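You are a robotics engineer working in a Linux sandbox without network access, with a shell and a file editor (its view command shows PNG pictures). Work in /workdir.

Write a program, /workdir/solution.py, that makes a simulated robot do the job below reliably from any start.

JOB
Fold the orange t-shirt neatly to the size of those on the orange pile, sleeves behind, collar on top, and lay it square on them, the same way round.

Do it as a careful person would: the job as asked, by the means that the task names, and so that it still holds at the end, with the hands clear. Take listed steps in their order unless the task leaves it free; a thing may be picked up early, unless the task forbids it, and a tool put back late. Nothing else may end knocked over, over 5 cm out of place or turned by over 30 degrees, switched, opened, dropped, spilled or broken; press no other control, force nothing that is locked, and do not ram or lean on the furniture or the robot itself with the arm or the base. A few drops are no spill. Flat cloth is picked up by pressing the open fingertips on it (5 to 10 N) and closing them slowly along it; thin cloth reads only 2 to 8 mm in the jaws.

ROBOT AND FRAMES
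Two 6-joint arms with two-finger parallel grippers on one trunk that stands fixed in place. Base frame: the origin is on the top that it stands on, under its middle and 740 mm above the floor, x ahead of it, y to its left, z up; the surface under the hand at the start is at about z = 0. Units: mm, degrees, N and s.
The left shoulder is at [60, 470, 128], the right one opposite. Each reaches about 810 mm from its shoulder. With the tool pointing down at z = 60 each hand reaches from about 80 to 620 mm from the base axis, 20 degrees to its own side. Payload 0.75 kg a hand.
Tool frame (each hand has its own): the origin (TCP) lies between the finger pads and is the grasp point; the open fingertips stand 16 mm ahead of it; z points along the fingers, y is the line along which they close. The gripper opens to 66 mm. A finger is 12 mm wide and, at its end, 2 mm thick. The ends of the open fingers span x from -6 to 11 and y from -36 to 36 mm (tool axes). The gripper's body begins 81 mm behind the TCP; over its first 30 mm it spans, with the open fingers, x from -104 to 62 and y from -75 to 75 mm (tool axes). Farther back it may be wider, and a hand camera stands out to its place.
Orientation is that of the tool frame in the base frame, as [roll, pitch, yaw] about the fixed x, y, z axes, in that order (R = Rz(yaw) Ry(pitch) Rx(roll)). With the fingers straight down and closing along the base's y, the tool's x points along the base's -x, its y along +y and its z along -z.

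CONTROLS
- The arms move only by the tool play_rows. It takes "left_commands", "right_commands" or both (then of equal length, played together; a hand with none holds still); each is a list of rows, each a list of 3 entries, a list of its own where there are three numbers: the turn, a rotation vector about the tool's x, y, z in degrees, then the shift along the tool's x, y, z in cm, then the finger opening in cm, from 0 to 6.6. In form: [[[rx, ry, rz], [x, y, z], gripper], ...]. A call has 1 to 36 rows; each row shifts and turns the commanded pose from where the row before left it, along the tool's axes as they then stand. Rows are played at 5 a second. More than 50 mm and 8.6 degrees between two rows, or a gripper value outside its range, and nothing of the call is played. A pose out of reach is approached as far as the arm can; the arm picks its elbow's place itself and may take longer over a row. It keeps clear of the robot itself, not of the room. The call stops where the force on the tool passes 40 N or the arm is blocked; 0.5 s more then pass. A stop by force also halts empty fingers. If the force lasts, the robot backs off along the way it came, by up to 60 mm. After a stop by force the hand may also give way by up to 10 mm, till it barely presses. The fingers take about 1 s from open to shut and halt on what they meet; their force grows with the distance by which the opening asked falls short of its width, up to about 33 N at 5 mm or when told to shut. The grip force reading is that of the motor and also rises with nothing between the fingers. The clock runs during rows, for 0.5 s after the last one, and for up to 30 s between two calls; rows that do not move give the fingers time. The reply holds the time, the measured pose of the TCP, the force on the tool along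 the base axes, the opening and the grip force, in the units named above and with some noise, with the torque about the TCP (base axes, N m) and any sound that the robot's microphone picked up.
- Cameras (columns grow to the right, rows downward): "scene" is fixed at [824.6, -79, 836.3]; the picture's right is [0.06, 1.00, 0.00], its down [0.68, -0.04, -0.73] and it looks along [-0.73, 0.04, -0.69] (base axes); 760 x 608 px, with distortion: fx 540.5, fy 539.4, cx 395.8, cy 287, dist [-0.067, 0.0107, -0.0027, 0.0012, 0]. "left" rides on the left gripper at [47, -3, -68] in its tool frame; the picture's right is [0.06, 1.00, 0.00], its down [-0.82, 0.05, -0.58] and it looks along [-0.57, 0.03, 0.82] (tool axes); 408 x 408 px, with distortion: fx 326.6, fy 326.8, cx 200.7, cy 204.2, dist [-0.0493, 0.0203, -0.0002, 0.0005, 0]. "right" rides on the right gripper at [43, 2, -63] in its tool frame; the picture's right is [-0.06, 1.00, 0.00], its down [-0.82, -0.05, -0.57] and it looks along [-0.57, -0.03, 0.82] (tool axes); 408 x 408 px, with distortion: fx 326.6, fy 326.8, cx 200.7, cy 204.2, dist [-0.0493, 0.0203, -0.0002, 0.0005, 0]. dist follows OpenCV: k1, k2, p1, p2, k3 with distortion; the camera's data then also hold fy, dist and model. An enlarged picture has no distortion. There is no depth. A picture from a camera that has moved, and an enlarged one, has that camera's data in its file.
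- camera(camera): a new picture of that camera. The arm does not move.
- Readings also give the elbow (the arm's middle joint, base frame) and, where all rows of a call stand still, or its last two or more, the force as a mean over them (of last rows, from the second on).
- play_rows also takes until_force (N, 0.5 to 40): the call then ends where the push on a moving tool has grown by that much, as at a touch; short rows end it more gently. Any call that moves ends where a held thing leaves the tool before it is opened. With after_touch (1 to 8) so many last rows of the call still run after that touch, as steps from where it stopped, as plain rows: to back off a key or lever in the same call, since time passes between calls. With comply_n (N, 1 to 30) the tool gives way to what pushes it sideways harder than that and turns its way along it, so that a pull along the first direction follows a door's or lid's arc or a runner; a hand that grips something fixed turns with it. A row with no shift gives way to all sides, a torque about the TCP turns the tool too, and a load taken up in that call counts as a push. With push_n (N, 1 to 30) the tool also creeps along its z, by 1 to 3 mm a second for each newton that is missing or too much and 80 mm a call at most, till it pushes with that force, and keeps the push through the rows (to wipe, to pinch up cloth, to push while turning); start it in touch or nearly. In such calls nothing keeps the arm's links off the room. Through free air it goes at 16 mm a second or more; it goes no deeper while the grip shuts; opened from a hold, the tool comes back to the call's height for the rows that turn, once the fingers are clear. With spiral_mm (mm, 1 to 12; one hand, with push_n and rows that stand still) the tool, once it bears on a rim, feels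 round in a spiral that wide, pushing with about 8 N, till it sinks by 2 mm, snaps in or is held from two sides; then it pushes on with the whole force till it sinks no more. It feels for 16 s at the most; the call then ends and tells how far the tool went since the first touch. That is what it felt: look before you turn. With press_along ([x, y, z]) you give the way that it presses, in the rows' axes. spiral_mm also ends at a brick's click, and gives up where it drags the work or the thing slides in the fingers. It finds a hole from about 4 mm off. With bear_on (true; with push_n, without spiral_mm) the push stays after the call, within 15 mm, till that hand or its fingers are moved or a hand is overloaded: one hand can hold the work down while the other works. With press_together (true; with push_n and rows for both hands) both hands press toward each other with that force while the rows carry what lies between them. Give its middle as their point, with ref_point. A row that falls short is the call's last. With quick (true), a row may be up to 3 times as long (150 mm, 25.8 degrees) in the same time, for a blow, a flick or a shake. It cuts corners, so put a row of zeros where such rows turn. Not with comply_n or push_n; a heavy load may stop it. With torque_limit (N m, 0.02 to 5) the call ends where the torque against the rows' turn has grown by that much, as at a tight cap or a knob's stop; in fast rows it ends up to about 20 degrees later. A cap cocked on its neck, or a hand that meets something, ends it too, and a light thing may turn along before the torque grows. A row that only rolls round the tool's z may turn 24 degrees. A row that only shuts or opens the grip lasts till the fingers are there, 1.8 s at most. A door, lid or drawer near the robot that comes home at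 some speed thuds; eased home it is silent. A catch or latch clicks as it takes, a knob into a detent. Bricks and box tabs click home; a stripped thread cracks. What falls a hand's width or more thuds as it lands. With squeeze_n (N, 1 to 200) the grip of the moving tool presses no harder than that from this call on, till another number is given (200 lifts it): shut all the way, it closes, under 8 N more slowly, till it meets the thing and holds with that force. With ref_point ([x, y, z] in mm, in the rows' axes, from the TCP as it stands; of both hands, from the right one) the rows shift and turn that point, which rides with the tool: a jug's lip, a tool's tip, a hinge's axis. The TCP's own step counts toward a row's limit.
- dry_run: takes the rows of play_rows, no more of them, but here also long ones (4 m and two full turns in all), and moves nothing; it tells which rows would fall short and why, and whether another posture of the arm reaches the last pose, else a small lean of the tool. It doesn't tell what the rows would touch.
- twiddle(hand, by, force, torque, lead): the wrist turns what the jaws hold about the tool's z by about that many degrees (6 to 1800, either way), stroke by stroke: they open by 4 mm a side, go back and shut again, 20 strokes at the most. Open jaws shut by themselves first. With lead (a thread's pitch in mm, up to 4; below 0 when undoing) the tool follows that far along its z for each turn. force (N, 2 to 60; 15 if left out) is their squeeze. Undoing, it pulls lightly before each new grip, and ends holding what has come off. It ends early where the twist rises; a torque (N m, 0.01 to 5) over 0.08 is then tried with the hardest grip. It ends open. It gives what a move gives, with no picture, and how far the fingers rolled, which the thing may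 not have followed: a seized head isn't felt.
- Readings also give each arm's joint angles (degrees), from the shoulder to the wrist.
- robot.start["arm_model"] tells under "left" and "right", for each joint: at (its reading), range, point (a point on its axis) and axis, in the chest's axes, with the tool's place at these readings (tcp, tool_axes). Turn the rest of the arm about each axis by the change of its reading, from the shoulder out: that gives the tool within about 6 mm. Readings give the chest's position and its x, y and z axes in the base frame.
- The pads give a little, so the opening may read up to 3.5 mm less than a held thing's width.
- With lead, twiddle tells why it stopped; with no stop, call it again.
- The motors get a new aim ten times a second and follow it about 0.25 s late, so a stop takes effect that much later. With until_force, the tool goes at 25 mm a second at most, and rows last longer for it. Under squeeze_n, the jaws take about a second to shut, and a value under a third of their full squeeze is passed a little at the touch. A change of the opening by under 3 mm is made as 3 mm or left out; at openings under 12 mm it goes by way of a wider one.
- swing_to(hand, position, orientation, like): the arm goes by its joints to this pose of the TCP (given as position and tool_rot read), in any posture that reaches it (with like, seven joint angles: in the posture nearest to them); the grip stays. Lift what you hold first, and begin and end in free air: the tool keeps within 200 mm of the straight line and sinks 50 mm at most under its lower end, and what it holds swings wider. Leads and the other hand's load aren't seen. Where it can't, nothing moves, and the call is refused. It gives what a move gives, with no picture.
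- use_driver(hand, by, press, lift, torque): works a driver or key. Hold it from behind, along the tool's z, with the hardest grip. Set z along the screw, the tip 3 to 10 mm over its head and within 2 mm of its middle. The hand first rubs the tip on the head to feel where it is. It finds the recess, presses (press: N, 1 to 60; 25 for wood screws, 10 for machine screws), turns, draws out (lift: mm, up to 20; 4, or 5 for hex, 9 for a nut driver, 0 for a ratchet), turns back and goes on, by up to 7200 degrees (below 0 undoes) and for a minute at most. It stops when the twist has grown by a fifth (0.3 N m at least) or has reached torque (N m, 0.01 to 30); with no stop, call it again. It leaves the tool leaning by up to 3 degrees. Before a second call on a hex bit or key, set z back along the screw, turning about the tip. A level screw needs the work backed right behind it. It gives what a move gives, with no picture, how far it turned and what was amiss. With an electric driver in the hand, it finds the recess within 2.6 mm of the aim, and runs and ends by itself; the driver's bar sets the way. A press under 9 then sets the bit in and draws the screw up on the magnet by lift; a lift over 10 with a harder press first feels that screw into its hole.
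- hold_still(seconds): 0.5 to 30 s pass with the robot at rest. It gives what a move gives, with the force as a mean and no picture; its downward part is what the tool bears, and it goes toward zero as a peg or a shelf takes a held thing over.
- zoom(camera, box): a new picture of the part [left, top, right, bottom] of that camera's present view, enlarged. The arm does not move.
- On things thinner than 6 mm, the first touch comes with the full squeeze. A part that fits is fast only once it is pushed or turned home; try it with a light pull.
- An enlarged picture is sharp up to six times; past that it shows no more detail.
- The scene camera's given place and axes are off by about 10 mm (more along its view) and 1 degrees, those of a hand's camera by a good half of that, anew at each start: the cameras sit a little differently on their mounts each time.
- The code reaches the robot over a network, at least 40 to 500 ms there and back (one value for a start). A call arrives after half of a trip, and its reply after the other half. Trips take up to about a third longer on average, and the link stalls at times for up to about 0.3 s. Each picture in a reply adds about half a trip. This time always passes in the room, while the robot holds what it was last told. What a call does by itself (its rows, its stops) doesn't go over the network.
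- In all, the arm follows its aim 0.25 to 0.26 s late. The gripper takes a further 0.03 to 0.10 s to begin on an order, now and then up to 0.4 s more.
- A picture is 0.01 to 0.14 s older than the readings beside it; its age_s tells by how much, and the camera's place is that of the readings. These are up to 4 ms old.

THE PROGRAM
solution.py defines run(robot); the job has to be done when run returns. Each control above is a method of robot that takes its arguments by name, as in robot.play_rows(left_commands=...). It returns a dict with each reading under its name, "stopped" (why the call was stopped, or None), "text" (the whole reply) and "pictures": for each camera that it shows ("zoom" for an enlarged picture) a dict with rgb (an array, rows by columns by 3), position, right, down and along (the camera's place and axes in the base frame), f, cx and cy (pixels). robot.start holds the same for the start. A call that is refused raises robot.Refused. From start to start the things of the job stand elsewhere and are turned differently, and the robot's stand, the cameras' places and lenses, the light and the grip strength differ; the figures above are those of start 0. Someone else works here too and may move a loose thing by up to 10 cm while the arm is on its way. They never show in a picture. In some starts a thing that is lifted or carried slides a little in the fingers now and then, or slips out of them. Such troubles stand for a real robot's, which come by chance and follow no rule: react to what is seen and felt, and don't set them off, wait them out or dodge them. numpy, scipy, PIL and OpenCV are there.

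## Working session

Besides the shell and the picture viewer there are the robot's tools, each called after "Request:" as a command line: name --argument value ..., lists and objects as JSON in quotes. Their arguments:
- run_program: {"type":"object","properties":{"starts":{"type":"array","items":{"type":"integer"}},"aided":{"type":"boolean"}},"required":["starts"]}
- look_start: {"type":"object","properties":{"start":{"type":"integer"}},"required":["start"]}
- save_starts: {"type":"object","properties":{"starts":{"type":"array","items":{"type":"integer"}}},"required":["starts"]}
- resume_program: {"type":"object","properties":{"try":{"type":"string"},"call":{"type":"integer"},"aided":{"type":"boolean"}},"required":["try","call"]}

Start 0 reads:
clock: 0.0
left_position: [330.6, 378.4, 289.6]
left_tool_rot: [179.7, -1.0, 180.0]
left_force: [0.1, -0.4, -0.5]
left_wrist_torque: [0.01, 0.03, 0.04]
left_width: 66.0
left_finger_force: 0.0
left_joint angles: [18.7, -12.3, 0.0, 91.6, 0.0, 101.7, 18.6]
left_elbow: [55.1, 472.1, 434.0]
right_position: [394.8, -470.1, 202.2]
right_tool_rot: [-179.9, -1.0, 180.0]
right_force: [0.9, -0.2, 1.4]
right_wrist_torque: [-0.05, 0.0, -0.04]
right_width: 66.0
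right_finger_force: 0.2
right_joint angles: [0.1, -3.7, 0.0, 99.3, -0.1, 85.5, 0.0]
right_elbow: [100.0, -470.0, 431.1]
chest position: [-0.1, -0.1, 127.9]
chest axes: [[1.0, 0.0, 0.0], [0.0, 1.0, 0.0], [0.0, 0.0, 1.0]]
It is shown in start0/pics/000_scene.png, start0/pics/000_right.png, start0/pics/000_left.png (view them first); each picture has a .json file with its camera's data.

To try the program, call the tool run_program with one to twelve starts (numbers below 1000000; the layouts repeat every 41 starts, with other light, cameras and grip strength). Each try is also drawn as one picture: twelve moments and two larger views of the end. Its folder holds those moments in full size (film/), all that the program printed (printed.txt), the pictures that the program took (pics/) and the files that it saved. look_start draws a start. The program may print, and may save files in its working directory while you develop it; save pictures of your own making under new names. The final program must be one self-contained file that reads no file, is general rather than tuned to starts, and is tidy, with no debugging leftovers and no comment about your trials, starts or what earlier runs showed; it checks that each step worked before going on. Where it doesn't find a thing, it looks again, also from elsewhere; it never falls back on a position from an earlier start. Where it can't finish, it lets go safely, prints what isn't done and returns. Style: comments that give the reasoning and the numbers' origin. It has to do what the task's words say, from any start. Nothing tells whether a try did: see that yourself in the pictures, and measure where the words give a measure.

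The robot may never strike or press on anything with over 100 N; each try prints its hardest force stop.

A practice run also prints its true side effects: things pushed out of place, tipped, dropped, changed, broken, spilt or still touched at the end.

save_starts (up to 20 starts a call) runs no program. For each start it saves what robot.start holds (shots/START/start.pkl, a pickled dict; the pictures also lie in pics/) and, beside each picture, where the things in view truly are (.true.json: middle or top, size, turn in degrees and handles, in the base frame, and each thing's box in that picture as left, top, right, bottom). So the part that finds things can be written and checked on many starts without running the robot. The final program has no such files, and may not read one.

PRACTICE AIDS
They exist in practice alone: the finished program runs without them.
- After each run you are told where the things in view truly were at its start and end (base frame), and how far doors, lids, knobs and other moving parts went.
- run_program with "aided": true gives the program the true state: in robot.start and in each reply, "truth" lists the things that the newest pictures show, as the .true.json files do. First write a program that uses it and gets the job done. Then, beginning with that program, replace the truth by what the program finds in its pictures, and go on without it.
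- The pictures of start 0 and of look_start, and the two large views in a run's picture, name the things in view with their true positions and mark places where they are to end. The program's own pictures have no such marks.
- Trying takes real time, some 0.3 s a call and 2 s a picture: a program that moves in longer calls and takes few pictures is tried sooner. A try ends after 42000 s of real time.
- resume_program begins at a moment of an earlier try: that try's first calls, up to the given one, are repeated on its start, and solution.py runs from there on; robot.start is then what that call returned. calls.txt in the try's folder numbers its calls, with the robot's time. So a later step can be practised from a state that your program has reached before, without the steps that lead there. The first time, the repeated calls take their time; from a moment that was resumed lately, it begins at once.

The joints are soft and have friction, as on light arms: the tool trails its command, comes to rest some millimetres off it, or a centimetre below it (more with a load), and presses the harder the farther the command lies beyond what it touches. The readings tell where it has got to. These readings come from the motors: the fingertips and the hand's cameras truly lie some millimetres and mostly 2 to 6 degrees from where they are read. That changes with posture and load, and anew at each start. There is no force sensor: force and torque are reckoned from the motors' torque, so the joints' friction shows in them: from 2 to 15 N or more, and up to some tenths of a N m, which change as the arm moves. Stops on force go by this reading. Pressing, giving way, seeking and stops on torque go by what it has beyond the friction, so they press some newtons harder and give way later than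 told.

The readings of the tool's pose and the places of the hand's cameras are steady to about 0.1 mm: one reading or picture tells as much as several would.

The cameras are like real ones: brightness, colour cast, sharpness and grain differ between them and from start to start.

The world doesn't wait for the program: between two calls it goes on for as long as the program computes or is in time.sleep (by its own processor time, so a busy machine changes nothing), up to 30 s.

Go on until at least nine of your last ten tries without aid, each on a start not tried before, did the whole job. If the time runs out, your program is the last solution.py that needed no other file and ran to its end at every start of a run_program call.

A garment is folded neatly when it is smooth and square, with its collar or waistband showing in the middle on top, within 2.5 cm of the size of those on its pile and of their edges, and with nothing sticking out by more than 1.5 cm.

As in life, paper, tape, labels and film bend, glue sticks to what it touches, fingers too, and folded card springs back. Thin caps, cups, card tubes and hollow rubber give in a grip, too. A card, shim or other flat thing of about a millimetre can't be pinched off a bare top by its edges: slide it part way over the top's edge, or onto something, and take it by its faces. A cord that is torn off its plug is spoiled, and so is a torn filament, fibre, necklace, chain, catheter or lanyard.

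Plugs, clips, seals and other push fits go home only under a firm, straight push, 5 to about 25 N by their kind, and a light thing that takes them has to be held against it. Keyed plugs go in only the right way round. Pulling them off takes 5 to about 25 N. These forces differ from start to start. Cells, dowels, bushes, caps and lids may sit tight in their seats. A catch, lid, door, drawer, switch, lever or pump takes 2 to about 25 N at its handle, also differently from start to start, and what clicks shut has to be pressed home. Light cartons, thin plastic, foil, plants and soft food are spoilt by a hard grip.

```bash
cd /workdir; ls -laR . | head -50; cat start0/pics/*.json; nproc; free -g; python3 -V
```

```text
.:
total 16
drwxr-xr-x  4 agent agent 4096 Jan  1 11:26 .
drwxr-xr-x 22 root  root  4096 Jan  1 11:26 ..
drwxr-xr-x  2 agent agent 4096 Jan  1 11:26 pics
drwxr-xr-x  3 agent agent 4096 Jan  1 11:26 start0

./pics:
total 8
drwxr-xr-x 2 agent agent 4096 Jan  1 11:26 .
drwxr-xr-x 4 agent agent 4096 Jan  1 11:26 ..

./start0:
total 12
drwxr-xr-x 3 agent agent 4096 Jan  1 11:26 .
drwxr-xr-x 4 agent agent 4096 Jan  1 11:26 ..
drwxr-xr-x 2 agent agent 4096 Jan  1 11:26 pics

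./start0/pics:
total 880
drwxr-xr-x 2 agent agent   4096 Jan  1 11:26 .
drwxr-xr-x 3 agent agent   4096 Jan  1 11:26 ..
-rw-r--r-- 1 agent agent    274 Jan  1  1970 000_left.json
-rw-r--r-- 1 agent agent 199704 Jan  1  1970 000_left.png
-rw-r--r-- 1 agent agent    277 Jan  1  1970 000_right.json
-rw-r--r-- 1 agent agent 176759 Jan  1  1970 000_right.png
-rw-r--r-- 1 agent agent    272 Jan  1  1970 000_scene.json
-rw-r--r-- 1 agent agent 496891 Jan  1  1970 000_scene.png
{"position": [284.9, 375.6, 358.8], "right": [-0.0582, 0.9983, 0.0067], "down": [0.8265, 0.0445, 0.5613], "along": [0.5599, 0.0381, -0.8276], "f": 326.6, "cx": 200.7, "cy": 204.2, "fy": 326.8, "dist": [-0.0493, 0.0203, -0.0002, 0.0005, 0], "model": "radial", "age_s": 0.036}{"position": [352.1, -467.1, 266.5], "right": [0.0607, 0.9982, -0.0032], "down": [0.8274, -0.0485, 0.5595], "along": [0.5583, -0.0366, -0.8288], "f": 326.6, "cx": 200.7, "cy": 204.2, "fy": 326.8, "dist": [-0.0493, 0.0203, -0.0002, 0.0005, 0], "model": "radial", "age_s": 0.043}{"position": [824.6, -79.0, 836.3], "right": [0.0607, 0.9982, 0.0], "down": [0.6842, -0.0416, -0.7281], "along": [-0.7268, 0.0442, -0.6854], "f": 540.5, "cx": 395.8, "cy": 287.0, "fy": 539.4, "dist": [-0.067, 0.0107, -0.0027, 0.0012, 0], "model": "radial", "age_s": 0.048}2
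               total        used        free      shared  buff/cache   available
Mem:               3           0           3           0           0           3
Swap:              0           0           0
Python 3.13.15
```

View /workdir/start0/pics/000_scene.png

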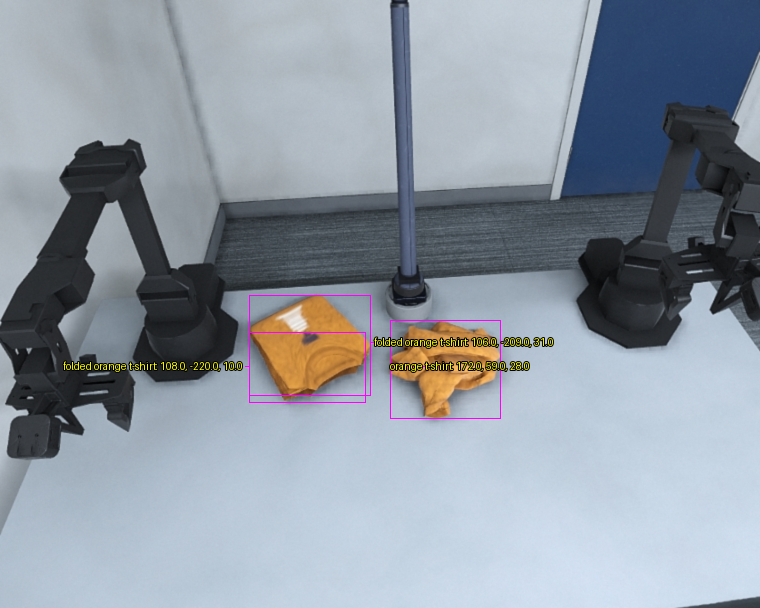

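View /workdir/start0/pics/000_left.png

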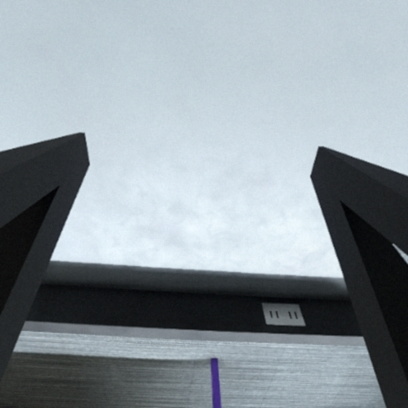

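View /workdir/start0/pics/000_right.png

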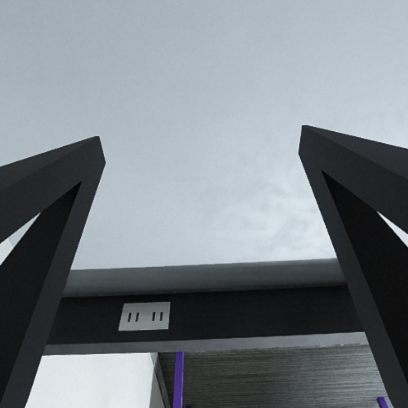

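Request:
save_starts --starts '[0,1,2,3,4,5,6,7,8,9,10,11,12,13,14,15,16,17,18,19]'

```text
shots/0: start.pkl, pics/000_scene.true.json, pics/000_right.true.json, pics/000_left.true.json
shots/1: start.pkl, pics/000_scene.true.json, pics/000_right.true.json, pics/000_left.true.json
shots/2: start.pkl, pics/000_scene.true.json, pics/000_right.true.json, pics/000_left.true.json
shots/3: start.pkl, pics/000_scene.true.json, pics/000_right.true.json, pics/000_left.true.json
shots/4: start.pkl, pics/000_scene.true.json, pics/000_right.true.json, pics/000_left.true.json
shots/5: start.pkl, pics/000_scene.true.json, pics/000_right.true.json, pics/000_left.true.json
shots/6: start.pkl, pics/000_scene.true.json, pics/000_right.true.json, pics/000_left.true.json
shots/7: start.pkl, pics/000_scene.true.json, pics/000_right.true.json, pics/000_left.true.json
shots/8: start.pkl, pics/000_scene.true.json, pics/000_right.true.json, pics/000_left.true.json
shots/9: start.pkl, pics/000_scene.true.json, pics/000_right.true.json, pics/000_left.true.json
shots/10: start.pkl, pics/000_scene.true.json, pics/000_right.true.json, pics/000_left.true.json
shots/11: start.pkl, pics/000_scene.true.json, pics/000_right.true.json, pics/000_left.true.json
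shots/12: start.pkl, pics/000_scene.true.json, pics/000_right.true.json, pics/000_left.true.json
shots/13: start.pkl, pics/000_scene.true.json, pics/000_right.true.json, pics/000_left.true.json
shots/14: start.pkl, pics/000_scene.true.json, pics/000_right.true.json, pics/000_left.true.json
shots/15: start.pkl, pics/000_scene.true.json, pics/000_right.true.json, pics/000_left.true.json
shots/16: start.pkl, pics/000_scene.true.json, pics/000_right.true.json, pics/000_left.true.json
shots/17: start.pkl, pics/000_scene.true.json, pics/000_right.true.json, pics/000_left.true.json
shots/18: start.pkl, pics/000_scene.true.json, pics/000_right.true.json, pics/000_left.true.json
shots/19: start.pkl, pics/000_scene.true.json, pics/000_right.true.json, pics/000_left.true.json
```

```bash
cd /workdir; ls -R shots | head -40; pip list 2>/dev/null
```

```text
shots:
0
1
10
11
12
13
14
15
16
17
18
19
2
3
4
5
6
7
8
9

shots/0:
pics
start.pkl

shots/0/pics:
000_left.json
000_left.png
000_left.true.json
000_right.json
000_right.png
000_right.true.json
000_scene.json
000_scene.png
000_scene.true.json

shots/1:
pics
start.pkl
```

Request:
save_starts --starts '[20,21,22,23,24,25,26,27,28,29,30,31,32,33,34,35,36,37,38,39]'

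```text
shots/20: start.pkl, pics/000_scene.true.json, pics/000_right.true.json, pics/000_left.true.json
shots/21: start.pkl, pics/000_scene.true.json, pics/000_right.true.json, pics/000_left.true.json
shots/22: start.pkl, pics/000_scene.true.json, pics/000_right.true.json, pics/000_left.true.json
shots/23: start.pkl, pics/000_scene.true.json, pics/000_right.true.json, pics/000_left.true.json
shots/24: start.pkl, pics/000_scene.true.json, pics/000_right.true.json, pics/000_left.true.json
shots/25: start.pkl, pics/000_scene.true.json, pics/000_right.true.json, pics/000_left.true.json
shots/26: start.pkl, pics/000_scene.true.json, pics/000_right.true.json, pics/000_left.true.json
shots/27: start.pkl, pics/000_scene.true.json, pics/000_right.true.json, pics/000_left.true.json
shots/28: start.pkl, pics/000_scene.true.json, pics/000_right.true.json, pics/000_left.true.json
shots/29: start.pkl, pics/000_scene.true.json, pics/000_right.true.json, pics/000_left.true.json
shots/30: start.pkl, pics/000_scene.true.json, pics/000_right.true.json, pics/000_left.true.json
shots/31: start.pkl, pics/000_scene.true.json, pics/000_right.true.json, pics/000_left.true.json
shots/32: start.pkl, pics/000_scene.true.json, pics/000_right.true.json, pics/000_left.true.json
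shots/33: start.pkl, pics/000_scene.true.json, pics/000_right.true.json, pics/000_left.true.json
shots/34: start.pkl, pics/000_scene.true.json, pics/000_right.true.json, pics/000_left.true.json
shots/35: start.pkl, pics/000_scene.true.json, pics/000_right.true.json, pics/000_left.true.json
shots/36: start.pkl, pics/000_scene.true.json, pics/000_right.true.json, pics/000_left.true.json
shots/37: start.pkl, pics/000_scene.true.json, pics/000_right.true.json, pics/000_left.true.json
shots/38: start.pkl, pics/000_scene.true.json, pics/000_right.true.json, pics/000_left.true.json
shots/39: start.pkl, pics/000_scene.true.json, pics/000_right.true.json, pics/000_left.true.json
```

View /tmp/m0.png

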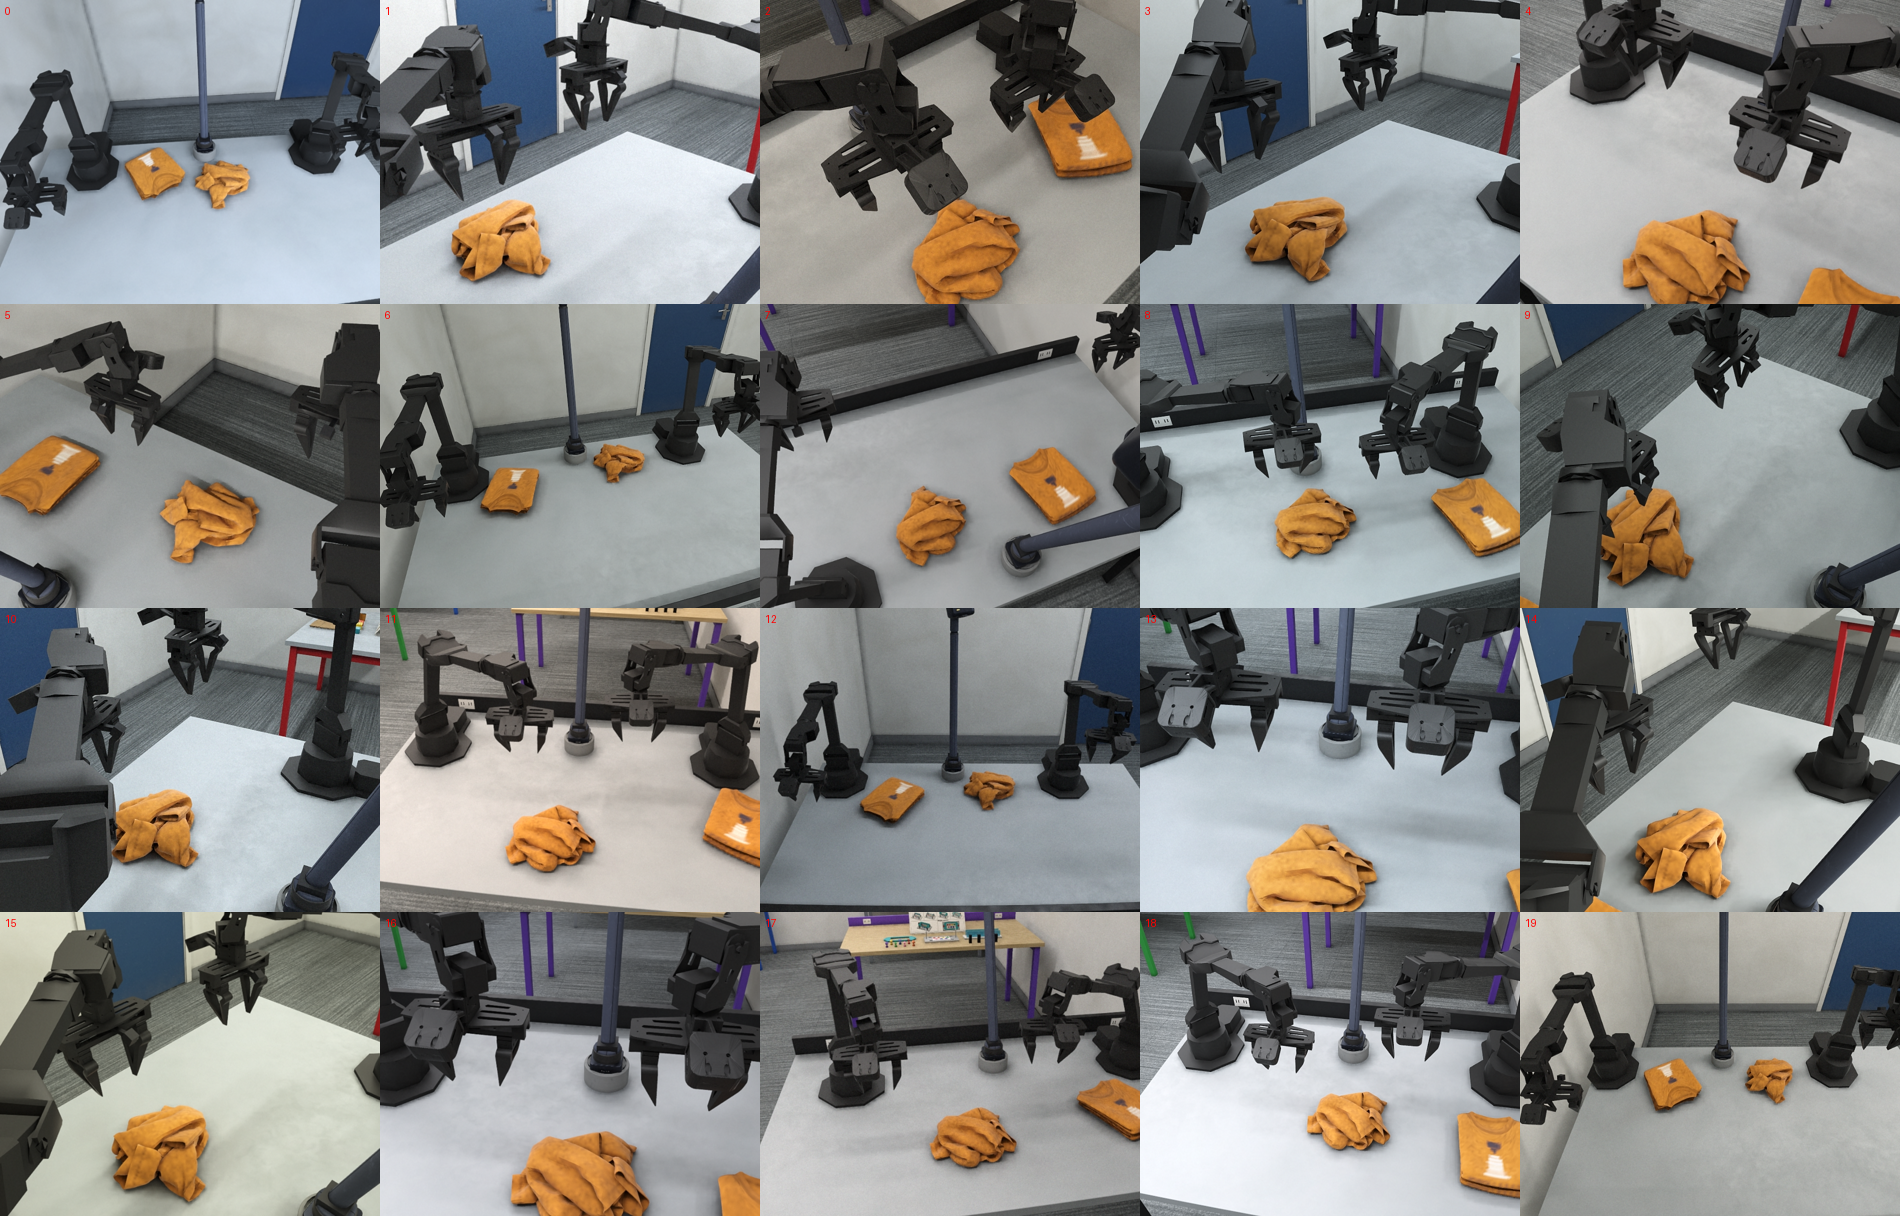

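View /tmp/m1.png

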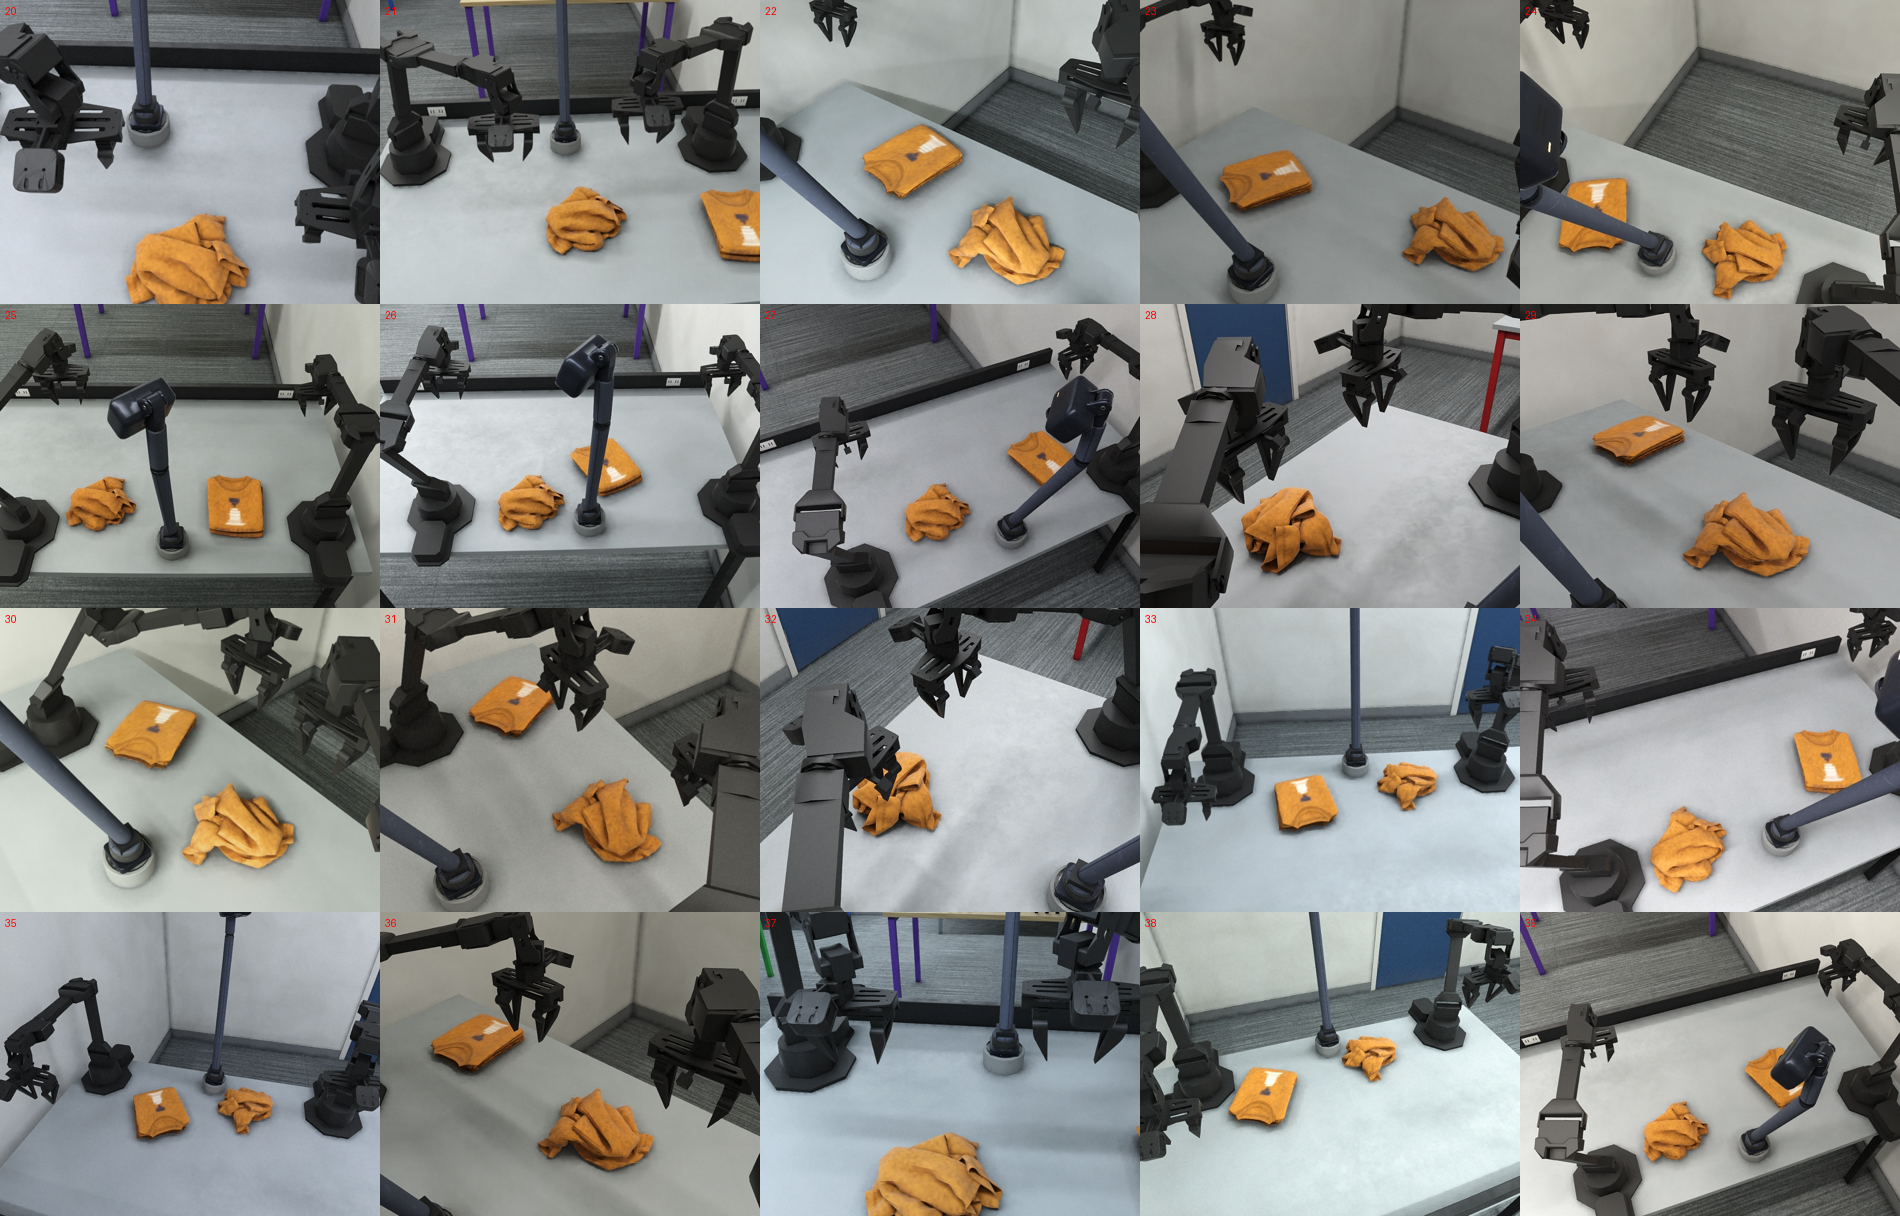

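```bash
cd /workdir; python3 -c "
import json,pickle,numpy as np
for i in range(40):
    t=json.load(open(f'shots/{i}/pics/000_scene.true.json'))['things']
    s=pickle.load(open(f'shots/{i}/start.pkl','rb'))
    c=s['pictures']['scene'] if 'pictures' in s else s['scene']
    o=[]
    for x in t:
        if x['name']=='orange t-shirt': o.append(f\"T{x['centre']} open{x['lies_open']} top{x['top_z']}\")
        else: o.append(f\"{x['name'][:14]} {x['centre']} {x.get('size')} {x.get('yaw')}\")
    print(i,c['position'],c['f'],c['rgb'].shape[:2],'|'.join(o).replace('.0','').replace('folded orange ','P'))
"
python3 - <<E
import sys,pkgutil
print(sorted(m.name for m in pkgutil.iter_modules() if 'site-packages' in str(m.module_finder)))
E
```

```text
0 [824.6 -79.  836.3] 540.5 (608, 760) T[172, 59, 28] open0.2 top73|P [106, -209, 31] [189, 229, 21] -59|P [108, -220, 10] [189, 229, 21] -62
1 [-134.3  437.5  540.2] 801.9 (608, 760) T[427, 47, 28] open0.21 top73|P [314, 391, 31] [189, 229, 21] 84|P [316, 404, 10] [189, 229, 21] 81
2 [ 598.3 -233.4  694.2] 801.9 (608, 760) T[366, -32, 28] open0.2 top73|P [310, 346, 31] [189, 229, 21] 61|P [317, 348, 10] [189, 229, 21] 59
3 [-77.8 366.4 525. ] 801.9 (608, 760) T[371, -69, 28] open0.21 top73|P [304, 364, 31] [189, 229, 21] 63|P [310, 366, 10] [189, 229, 21] 61
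4 [668.3 280.6 655.4] 801.9 (608, 760) T[400, 46, 28] open0.2 top73|P [396, 338, 31] [189, 229, 21] 90|P [397, 347, 10] [189, 229, 21] 88
5 [-130.8 -416.8  739.7] 801.9 (608, 760) T[332, -153, 28] open0.21 top73|P [225, 249, 31] [189, 229, 21] 93|P [224, 256, 10] [189, 229, 21] 90
6 [ 917.8 -187.2  754.2] 547.6 (608, 760) T[91, 171, 28] open0.21 top73|P [161, -274, 31] [189, 229, 21] -107|P [157, -281, 10] [189, 229, 21] -110
7 [-250.9  274.9  942.8] 717.2 (608, 760) T[175, 191, 28] open0.2 top73|P [172, -184, 31] [189, 229, 21] -78|P [174, -186, 10] [189, 229, 21] -81
8 [898.4 -87.6 846.4] 801.9 (608, 760) T[238, -16, 28] open0.2 top73|P [309, 410, 31] [189, 229, 21] 102|P [307, 412, 10] [189, 229, 21] 99
9 [ 25.6 358.5 727.1] 801.9 (608, 760) T[376, 86, 28] open0.21 top73|P [421, 399, 31] [189, 229, 21] 97|P [419, 404, 10] [189, 229, 21] 94
10 [-17.6 447.2 553.7] 801.9 (608, 760) T[334, -87, 28] open0.21 top73
11 [1106.2  102.1  788.5] 801.9 (608, 760) T[423, -30, 28] open0.21 top73|P [316, 475, 31] [189, 229, 21] 63|P [323, 476, 10] [189, 229, 21] 61
12 [1258.7  -15.9  947.8] 717.3 (608, 760) T[110, 155, 28] open0.21 top73|P [191, -237, 31] [189, 229, 21] -120|P [183, -239, 10] [189, 229, 21] -123
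13 [767.7 113.4 593. ] 801.9 (608, 760) T[382, 12, 28] open0.2 top73|P [408, 428, 31] [189, 229, 21] 95|P [406, 434, 10] [189, 229, 21] 93
14 [-77.4 375.3 624.1] 801.9 (608, 760) T[252, -60, 28] open0.2 top73|P [243, 215, 31] [189, 229, 21] 87|P [245, 226, 10] [189, 229, 21] 84
15 [-93.4 380.6 607.9] 801.9 (608, 760) T[318, 55, 28] open0.2 top73
16 [733.2  36.  551.4] 801.9 (608, 760) T[300, -15, 28] open0.21 top73|P [375, 286, 31] [189, 229, 21] 85|P [377, 299, 10] [189, 229, 21] 82
17 [1137.3 -275.2  737.6] 801.9 (608, 760) T[365, -132, 28] open0.2 top73|P [305, 309, 31] [189, 229, 21] 116|P [303, 320, 10] [189, 229, 21] 113
18 [978.3 141.5 860.6] 801.9 (608, 760) T[292, 37, 28] open0.21 top73|P [330, 406, 31] [189, 229, 21] 88|P [332, 416, 10] [189, 229, 21] 85
19 [844.4 -23.3 858.8] 530.8 (608, 760) T[113, 195, 28] open0.2 top73|P [148, -205, 31] [189, 229, 21] -62|P [150, -216, 10] [189, 229, 21] -65
20 [629.4 164.4 744.3] 801.9 (608, 760) T[330, 115, 28] open0.21 top73|P [329, 546, 31] [189, 229, 21] 77|P [333, 557, 10] [189, 229, 21] 75
21 [1025.6  -26.5  812.7] 801.9 (608, 760) T[334, 33, 28] open0.21 top73|P [373, 440, 31] [189, 229, 21] 87|P [375, 452, 10] [189, 229, 21] 84
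22 [-248.8 -431.8  731.4] 801.9 (608, 760) T[193, -220, 28] open0.2 top73|P [264, 105, 31] [189, 229, 21] 78|P [267, 115, 10] [189, 229, 21] 75
23 [-321.2 -449.9  727. ] 801.9 (608, 760) T[357, -285, 28] open0.2 top73|P [247, 206, 31] [189, 229, 21] 63|P [254, 208, 10] [189, 229, 21] 60
24 [-275.5 -293.6  929.3] 733.8 (608, 760) T[87, -208, 28] open0.2 top73
25 [-613.6  -56.  1116. ] 801.9 (608, 760) T[144, 236, 28] open0.2 top73|P [146, -199, 31] [189, 229, 21] -92|P [144, -210, 10] [189, 229, 21] -95
26 [-716.7   68.5 1065.9] 801.9 (608, 760) T[75, 187, 28] open0.2 top73
27 [-490.7  406.4 1167. ] 801.9 (608, 760) T[168, 185, 28] open0.2 top73|P [215, -248, 31] [189, 229, 21] -78|P [217, -250, 10] [189, 229, 21] -81
28 [-43.5 372.3 597.8] 801.9 (608, 760) T[407, -54, 28] open0.2 top73
29 [-147.9 -382.1  539.8] 801.9 (608, 760) T[311, -15, 28] open0.2 top73|P [415, 465, 31] [189, 229, 21] 92|P [415, 473, 10] [189, 229, 21] 89
30 [-146.6 -396.1  701.4] 801.9 (608, 760) T[214, -77, 28] open0.2 top73|P [246, 280, 31] [189, 229, 21] 118|P [244, 291, 10] [189, 229, 21] 116
31 [   6.  -411.8  720. ] 801.9 (608, 760) T[324, -24, 28] open0.2 top73
32 [ 28.1 371.5 722.8] 801.9 (608, 760) T[423, -18, 28] open0.2 top73|P [322, 357, 31] [189, 229, 21] 68|P [327, 359, 10] [189, 229, 21] 65
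33 [1142.6 -140.6  985.3] 801.9 (608, 760) T[105, 179, 28] open0.21 top73|P [180, -186, 31] [189, 229, 21] -78|P [182, -188, 10] [189, 229, 21] -81
34 [-286.8  289.2  909.3] 697.1 (608, 760) T[65, 241, 28] open0.2 top73|P [179, -252, 31] [189, 229, 21] -110|P [174, -257, 10] [189, 229, 21] -112
35 [864.5 118.3 799. ] 550.8 (608, 760) T[101, 145, 28] open0.2 top73|P [207, -169, 31] [189, 229, 21] -59|P [210, -180, 10] [189, 229, 21] -61
36 [-113.4 -398.4  649.8] 801.9 (608, 760) T[367, -60, 28] open0.21 top73|P [422, 390, 31] [189, 229, 21] 94|P [421, 397, 10] [189, 229, 21] 91
37 [815.9 -31.8 545.9] 801.9 (608, 760) T[392, -113, 28] open0.2 top73|P [332, 338, 31] [189, 229, 21] 87|P [333, 350, 10] [189, 229, 21] 85
38 [ 841.3 -250.3  799.5] 600.5 (608, 760) T[102, 139, 28] open0.2 top73|P [177, -272, 31] [189, 229, 21] -119|P [170, -274, 10] [189, 229, 21] -121
39 [-471.9  290.2 1222.9] 801.9 (608, 760) T[136, 228, 28] open0.2 top73|P [222, -189, 31] [189, 229, 21] -73|P [225, -193, 10] [189, 229, 21] -76
['OpenGL', 'PIL', 'absl', 'etils', 'fsspec', 'glfw', 'importlib_resources', 'mujoco', 'numpy', 'scipy', 'typing_extensions', 'zipp']
```

```bash
cd /workdir; python3 -c "
from PIL import Image,ImageDraw
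M=Image.new('RGB',(1520,1216))
for k,i in enumerate([2,5,25,11]):
    M.paste(Image.open(f'shots/{i}/pics/000_scene.png'),((k%2)*760,(k//2)*608))
M.save('/tmp/m.png')
"
python3 -c "
import json,pickle,numpy as np
for i in range(40):
    t=json.load(open(f'shots/{i}/pics/000_scene.true.json'))['things']
    s=pickle.load(open(f'shots/{i}/start.pkl','rb'))
    x=t[0]; c=np.array(x['centre'][:2]); n=np.array(x['neck'][:2])-c; a=np.arctan2(n[1],n[0])
    R=np.array([[np.cos(a),np.sin(a)],[-np.sin(a),np.cos(a)]])
    print(i,round(np.degrees(a)),np.round(np.linalg.norm(n)),np.round((np.array(x['own_corners'])[:,:2]-c)@R.T).astype(int).tolist(),np.round(s['left_position']),np.round(s['right_position']),s['arm_model']['left']['point'][1])
"
```

```text
0 -16 102.0 [[-65, 4], [-19, -75], [16, -95], [-60, 71]] [331. 378. 290.] [ 395. -470.  202.] [60.0, 470.0, 0.0]
1 -174 103.0 [[-65, 5], [-19, -75], [16, -95], [-60, 72]] [325. 135. 229.] [ 332. -117.  258.] [60.0, 470.0, 0.0]
2 157 102.0 [[-65, 5], [-20, -74], [16, -95], [-59, 72]] [331. 122. 230.] [ 332. -118.  256.] [60.0, 470.0, 0.0]
3 152 101.0 [[-66, 4], [-20, -75], [16, -96], [-60, 71]] [347.  62. 249.] [ 380. -295.  231.] [60.0, 470.0, 0.0]
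4 176 101.0 [[-65, 4], [-20, -76], [16, -96], [-60, 71]] [313. 164. 230.] [ 270. -102.  279.] [60.0, 470.0, 0.0]
5 -177 102.0 [[-65, 5], [-20, -74], [15, -95], [-60, 72]] [287.  16. 228.] [ 359. -356.  298.] [60.0, 470.0, 0.0]
6 -31 102.0 [[-66, 6], [-20, -74], [15, -95], [-59, 73]] [339. 423. 285.] [ 395. -470.  202.] [60.0, 470.0, 0.0]
7 1 102.0 [[-65, 5], [-19, -75], [16, -95], [-60, 72]] [277. 399. 363.] [ 395. -470.  202.] [60.0, 470.0, 0.0]
8 169 102.0 [[-65, 5], [-20, -75], [15, -96], [-60, 72]] [317. 157. 230.] [278. -74. 257.] [60.0, 470.0, 0.0]
9 178 101.0 [[-65, 5], [-20, -75], [15, -95], [-60, 72]] [318. 153. 230.] [ 323. -142.  252.] [60.0, 470.0, 0.0]
10 157 102.0 [[-65, 5], [-19, -75], [16, -96], [-60, 71]] [344.  78. 229.] [ 296. -194.  307.] [60.0, 470.0, 0.0]
11 163 102.0 [[-65, 5], [-20, -75], [15, -96], [-60, 72]] [317. 157. 275.] [ 336. -103.  229.] [60.0, 470.0, 0.0]
12 -9 101.0 [[-66, 5], [-19, -75], [15, -96], [-60, 71]] [318. 478. 303.] [ 395. -470.  202.] [60.0, 470.0, 0.0]
13 -173 102.0 [[-65, 4], [-19, -75], [16, -96], [-60, 71]] [312. 165. 230.] [340. -91. 250.] [60.0, 470.0, 0.0]
14 160 101.0 [[-65, 4], [-19, -75], [16, -95], [-60, 71]] [284.  46. 267.] [ 304. -289.  331.] [60.0, 470.0, 0.0]
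15 166 102.0 [[-65, 5], [-20, -75], [16, -95], [-60, 72]] [330. 123. 229.] [ 320. -148.  230.] [60.0, 470.0, 0.0]
16 147 102.0 [[-65, 4], [-19, -75], [16, -96], [-59, 71]] [332. 121. 230.] [ 314. -158.  231.] [60.0, 470.0, 0.0]
17 145 102.0 [[-65, 4], [-20, -76], [15, -96], [-60, 71]] [349.  50. 229.] [ 405. -354.  231.] [60.0, 470.0, 0.0]
18 145 102.0 [[-65, 4], [-20, -76], [15, -96], [-60, 72]] [309. 173. 288.] [ 331. -119.  229.] [60.0, 470.0, 0.0]
19 12 102.0 [[-65, 5], [-20, -76], [16, -96], [-59, 71]] [302. 412. 361.] [ 395. -470.  202.] [60.0, 470.0, 0.0]
20 157 102.0 [[-66, 4], [-20, -75], [16, -95], [-60, 71]] [379. 322. 231.] [285. -36. 258.] [60.0, 470.0, 0.0]
21 176 101.0 [[-65, 4], [-20, -76], [16, -96], [-60, 71]] [311. 170. 255.] [ 323. -141.  230.] [60.0, 470.0, 0.0]
22 144 102.0 [[-65, 4], [-19, -75], [15, -95], [-60, 72]] [394. 469. 202.] [ 268. -322.  320.] [60.0, 470.0, 0.0]
23 154 102.0 [[-65, 7], [-20, -74], [14, -95], [-59, 73]] [395. 472. 257.] [ 311. -432.  263.] [60.0, 470.0, 0.0]
24 174 101.0 [[-66, 6], [-21, -74], [14, -95], [-59, 72]] [396. 470. 292.] [ 294. -391.  299.] [60.0, 470.0, 0.0]
25 -19 102.0 [[-66, 6], [-21, -75], [15, -95], [-60, 72]] [290. 302. 339.] [ 395. -471.  202.] [60.0, 470.0, 0.0]
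26 -5 101.0 [[-66, 4], [-19, -75], [16, -95], [-61, 71]] [274. 418. 308.] [ 395. -470.  202.] [60.0, 470.0, 0.0]
27 -28 102.0 [[-65, 4], [-20, -76], [15, -96], [-60, 71]] [288. 388. 271.] [ 395. -469.  202.] [60.0, 470.0, 0.0]
28 -168 102.0 [[-65, 5], [-19, -76], [17, -95], [-60, 71]] [346.  66. 228.] [ 295. -194.  257.] [60.0, 470.0, 0.0]
29 162 101.0 [[-66, 5], [-21, -74], [15, -95], [-60, 72]] [314. 164. 230.] [ 328. -128.  230.] [60.0, 470.0, 0.0]
30 175 101.0 [[-66, 4], [-19, -75], [15, -95], [-61, 72]] [348.  54. 228.] [ 315. -160.  230.] [60.0, 470.0, 0.0]
31 149 102.0 [[-66, 6], [-21, -75], [15, -95], [-59, 73]] [283.  59. 275.] [ 360. -211.  230.] [60.0, 470.0, 0.0]
32 174 102.0 [[-66, 5], [-20, -75], [15, -96], [-60, 72]] [322. 144. 229.] [ 335. -110.  253.] [60.0, 470.0, 0.0]
33 -11 102.0 [[-65, 5], [-20, -75], [15, -96], [-60, 72]] [251. 335. 361.] [ 395. -470.  202.] [60.0, 470.0, 0.0]
34 -4 101.0 [[-65, 4], [-20, -76], [16, -95], [-60, 72]] [271. 398. 363.] [ 394. -470.  202.] [60.0, 470.0, 0.0]
35 0 102.0 [[-65, 5], [-19, -75], [16, -95], [-59, 72]] [282. 391. 269.] [ 395. -470.  202.] [60.0, 470.0, 0.0]
36 152 101.0 [[-66, 4], [-20, -75], [16, -96], [-60, 71]] [341.  90. 229.] [ 332. -254.  231.] [60.0, 470.0, 0.0]
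37 158 102.0 [[-65, 4], [-21, -75], [16, -96], [-60, 72]] [344.  81. 258.] [ 342. -240.  231.] [60.0, 470.0, 0.0]
38 -14 102.0 [[-65, 4], [-19, -75], [16, -96], [-59, 72]] [257. 399. 299.] [ 395. -470.  202.] [60.0, 470.0, 0.0]
39 -24 102.0 [[-65, 5], [-21, -75], [15, -95], [-59, 72]] [299. 394. 289.] [ 394. -470.  202.] [60.0, 470.0, 0.0]
```

View /tmp/m.png

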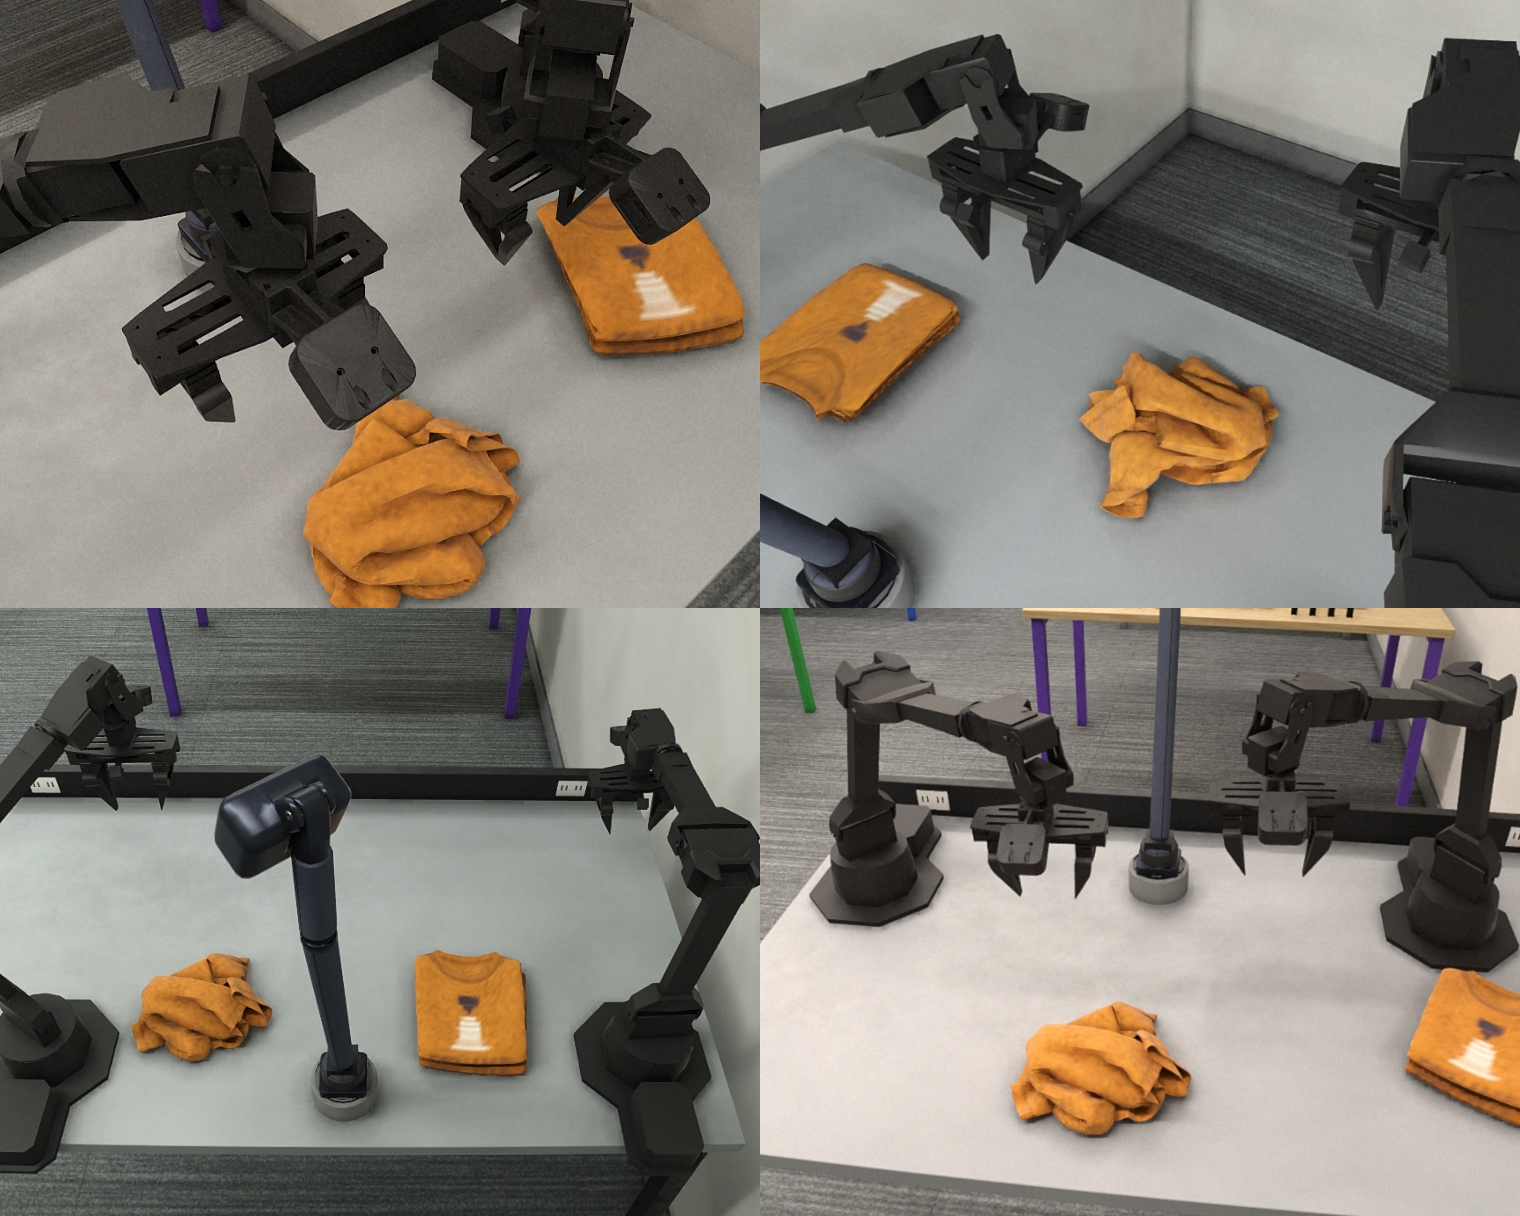

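```bash
mkdir -p /workdir/dev; cd /workdir/dev; cat > lib0.py <<'E'
import numpy as np, cv2, pickle, time
from scipy.spatial.transform import Rotation as Rot
H=('left','right')
SH={'left':np.array([60.,470,128]),'right':np.array([60.,-470,128])}
def rpy(v): return Rot.from_euler('xyz',v,degrees=True).as_matrix()
def down(yaw=0.,lean=0.,lean_dir=None):
    """tool down; yaw: heading of the tool's -x (camera looks that way); lean: fingers tilt toward lean_dir"""
    R=Rot.from_euler('z',yaw,degrees=True).as_matrix()@np.diag([-1.,1,-1])
    d=np.radians(yaw if lean_dir is None else lean_dir)
    ax=np.array([np.sin(d),-np.cos(d),0])
    return Rot.from_rotvec(ax*np.radians(lean)).as_matrix()@R
def radial(h,p): return np.degrees(np.arctan2(p[1]-SH[h][1],p[0]-SH[h][0]))
class Bot:
    def __init__(s,robot):
        s.r=robot; s.last=robot.start; s.n=0
        s.cmd={h:s.pose(h) for h in H}; s.g={h:s.last[h+'_width']/10 for h in H}
        for h in H: s.g[h]=6.6 if s.g[h]>6 else (0 if s.g[h]<1.5 else s.g[h])
    def pose(s,h): return np.array(s.last[h+'_position'],float),rpy(s.last[h+'_tool_rot'])
    def show(s,tag=''):
        r=s.last
        print(tag,'t',r['clock'],'stop',r['stopped'])
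        for h in H:
            p,R=s.pose(h)
            print('   ',h,p,'err',np.round(p-s.cmd[h][0],1),'rerr',np.round(Rot.from_matrix(R@s.cmd[h][1].T).as_rotvec(degrees=True),1),'F',r[h+'_force'],'w',r[h+'_width'],r[h+'_finger_force'])
    def path(s,ways,step=40.,turn=8.,**kw):
        """ways: {hand:[(p,R,g),...]} equal length"""
        rows={h:[] for h in ways}; cur={h:s.cmd[h] for h in ways}; poses={h:[] for h in ways}
        for k in range(len(next(iter(ways.values())))):
            n=1;seg={}
            for h in ways:
                p,R,g=ways[h][k]
                p=cur[h][0] if p is None else np.array(p,float); R=cur[h][1] if R is None else R
                if g is not None: s.g[h]=g
                rv=Rot.from_matrix(cur[h][1].T@R).as_rotvec(degrees=True)
                n=max(n,int(np.ceil(np.linalg.norm(p-cur[h][0])/step-1e-6)),int(np.ceil(np.linalg.norm(rv)/turn-1e-6)))
                seg[h]=(p,R,rv)
            for h in ways:
                p,R,rv=seg[h]; dp=(p-cur[h][0])/n; pc,Rc=cur[h]
                for i in range(n):
                    rows[h].append([(rv/n).tolist(),(Rc.T@dp/10).tolist(),float(s.g[h])])
                    Rc=Rc@Rot.from_rotvec(rv/n,degrees=True).as_matrix(); pc=pc+dp
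                    poses[h].append((pc,Rc))
                cur[h]=(p,R)
        N=len(next(iter(rows.values())))
        for i in range(0,N,36):
            s.last=s.r.play_rows(**{h+'_commands':rows[h][i:i+36] for h in ways},**kw)
            for h in ways: s.cmd[h]=poses[h][min(i+36,N)-1]
            if s.last['stopped']:
                print('STOP',s.last['stopped'])
                for h in ways: s.cmd[h]=s.pose(h)
                break
        return s.last
    def go(s,h,p=None,R=None,g=None,**kw): return s.path({h:[(p,R,g)]},**kw)
    def both(s,l,r,**kw): return s.path({'left':[l],'right':[r]},**kw)
    def pic(s,c):
        return s.r.camera(camera=c)['pictures'][c]
E
cat > e1.py <<'E'
def run(robot):
    b=Bot(robot); t0=time.time()
    print(robot.start.keys()); print(robot.start.get('truth'))
    b.both(([300,250,400],down(-40,-10),None),([300,-250,400],down(40,-10),None)); b.show('up'); print(b.last['text']); print(b.last.keys(), b.last.get('pictures',{}).keys())
    for i in range(3):
        b.both((None,None,None),(None,None,None)); b.show('still')
    for c in ('left','right','scene'): b.pic(c)
    r=robot.zoom(camera='left',box=[0,0,408,408]); print(r['text'],{k:(v.shape if k=='rgb' else v) for k,v in r['pictures']['zoom'].items()})
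    r=robot.zoom(camera='left',box=[100,100,300,200]); print(r['text'],{k:(v.shape if k=='rgb' else v) for k,v in r['pictures']['zoom'].items()})
    p=np.array([238-70,-16+25,100.])
    b.go('left',p,down(-60)); b.show('over')
    p[2]=0
    b.go('left',p,step=10,until_force=5); b.show('touch'); print(b.last['text'])
    b.pic('left')
    b.go('left',g=0); b.show('shut');print(b.last['text'])
    b.go('left',[300,0,300]);b.show('lift'); b.pic('scene'); b.pic('left')
    b.go('left',[300,0,560],down(-60,70));b.show('lift'); b.pic('scene')
    b.go('right',[250,-350,250],down(80,90));b.show('look'); b.pic('right')
    print('real',time.time()-t0)
E
cat lib0.py e1.py > ../solution.py
```

```text
(no output)
```

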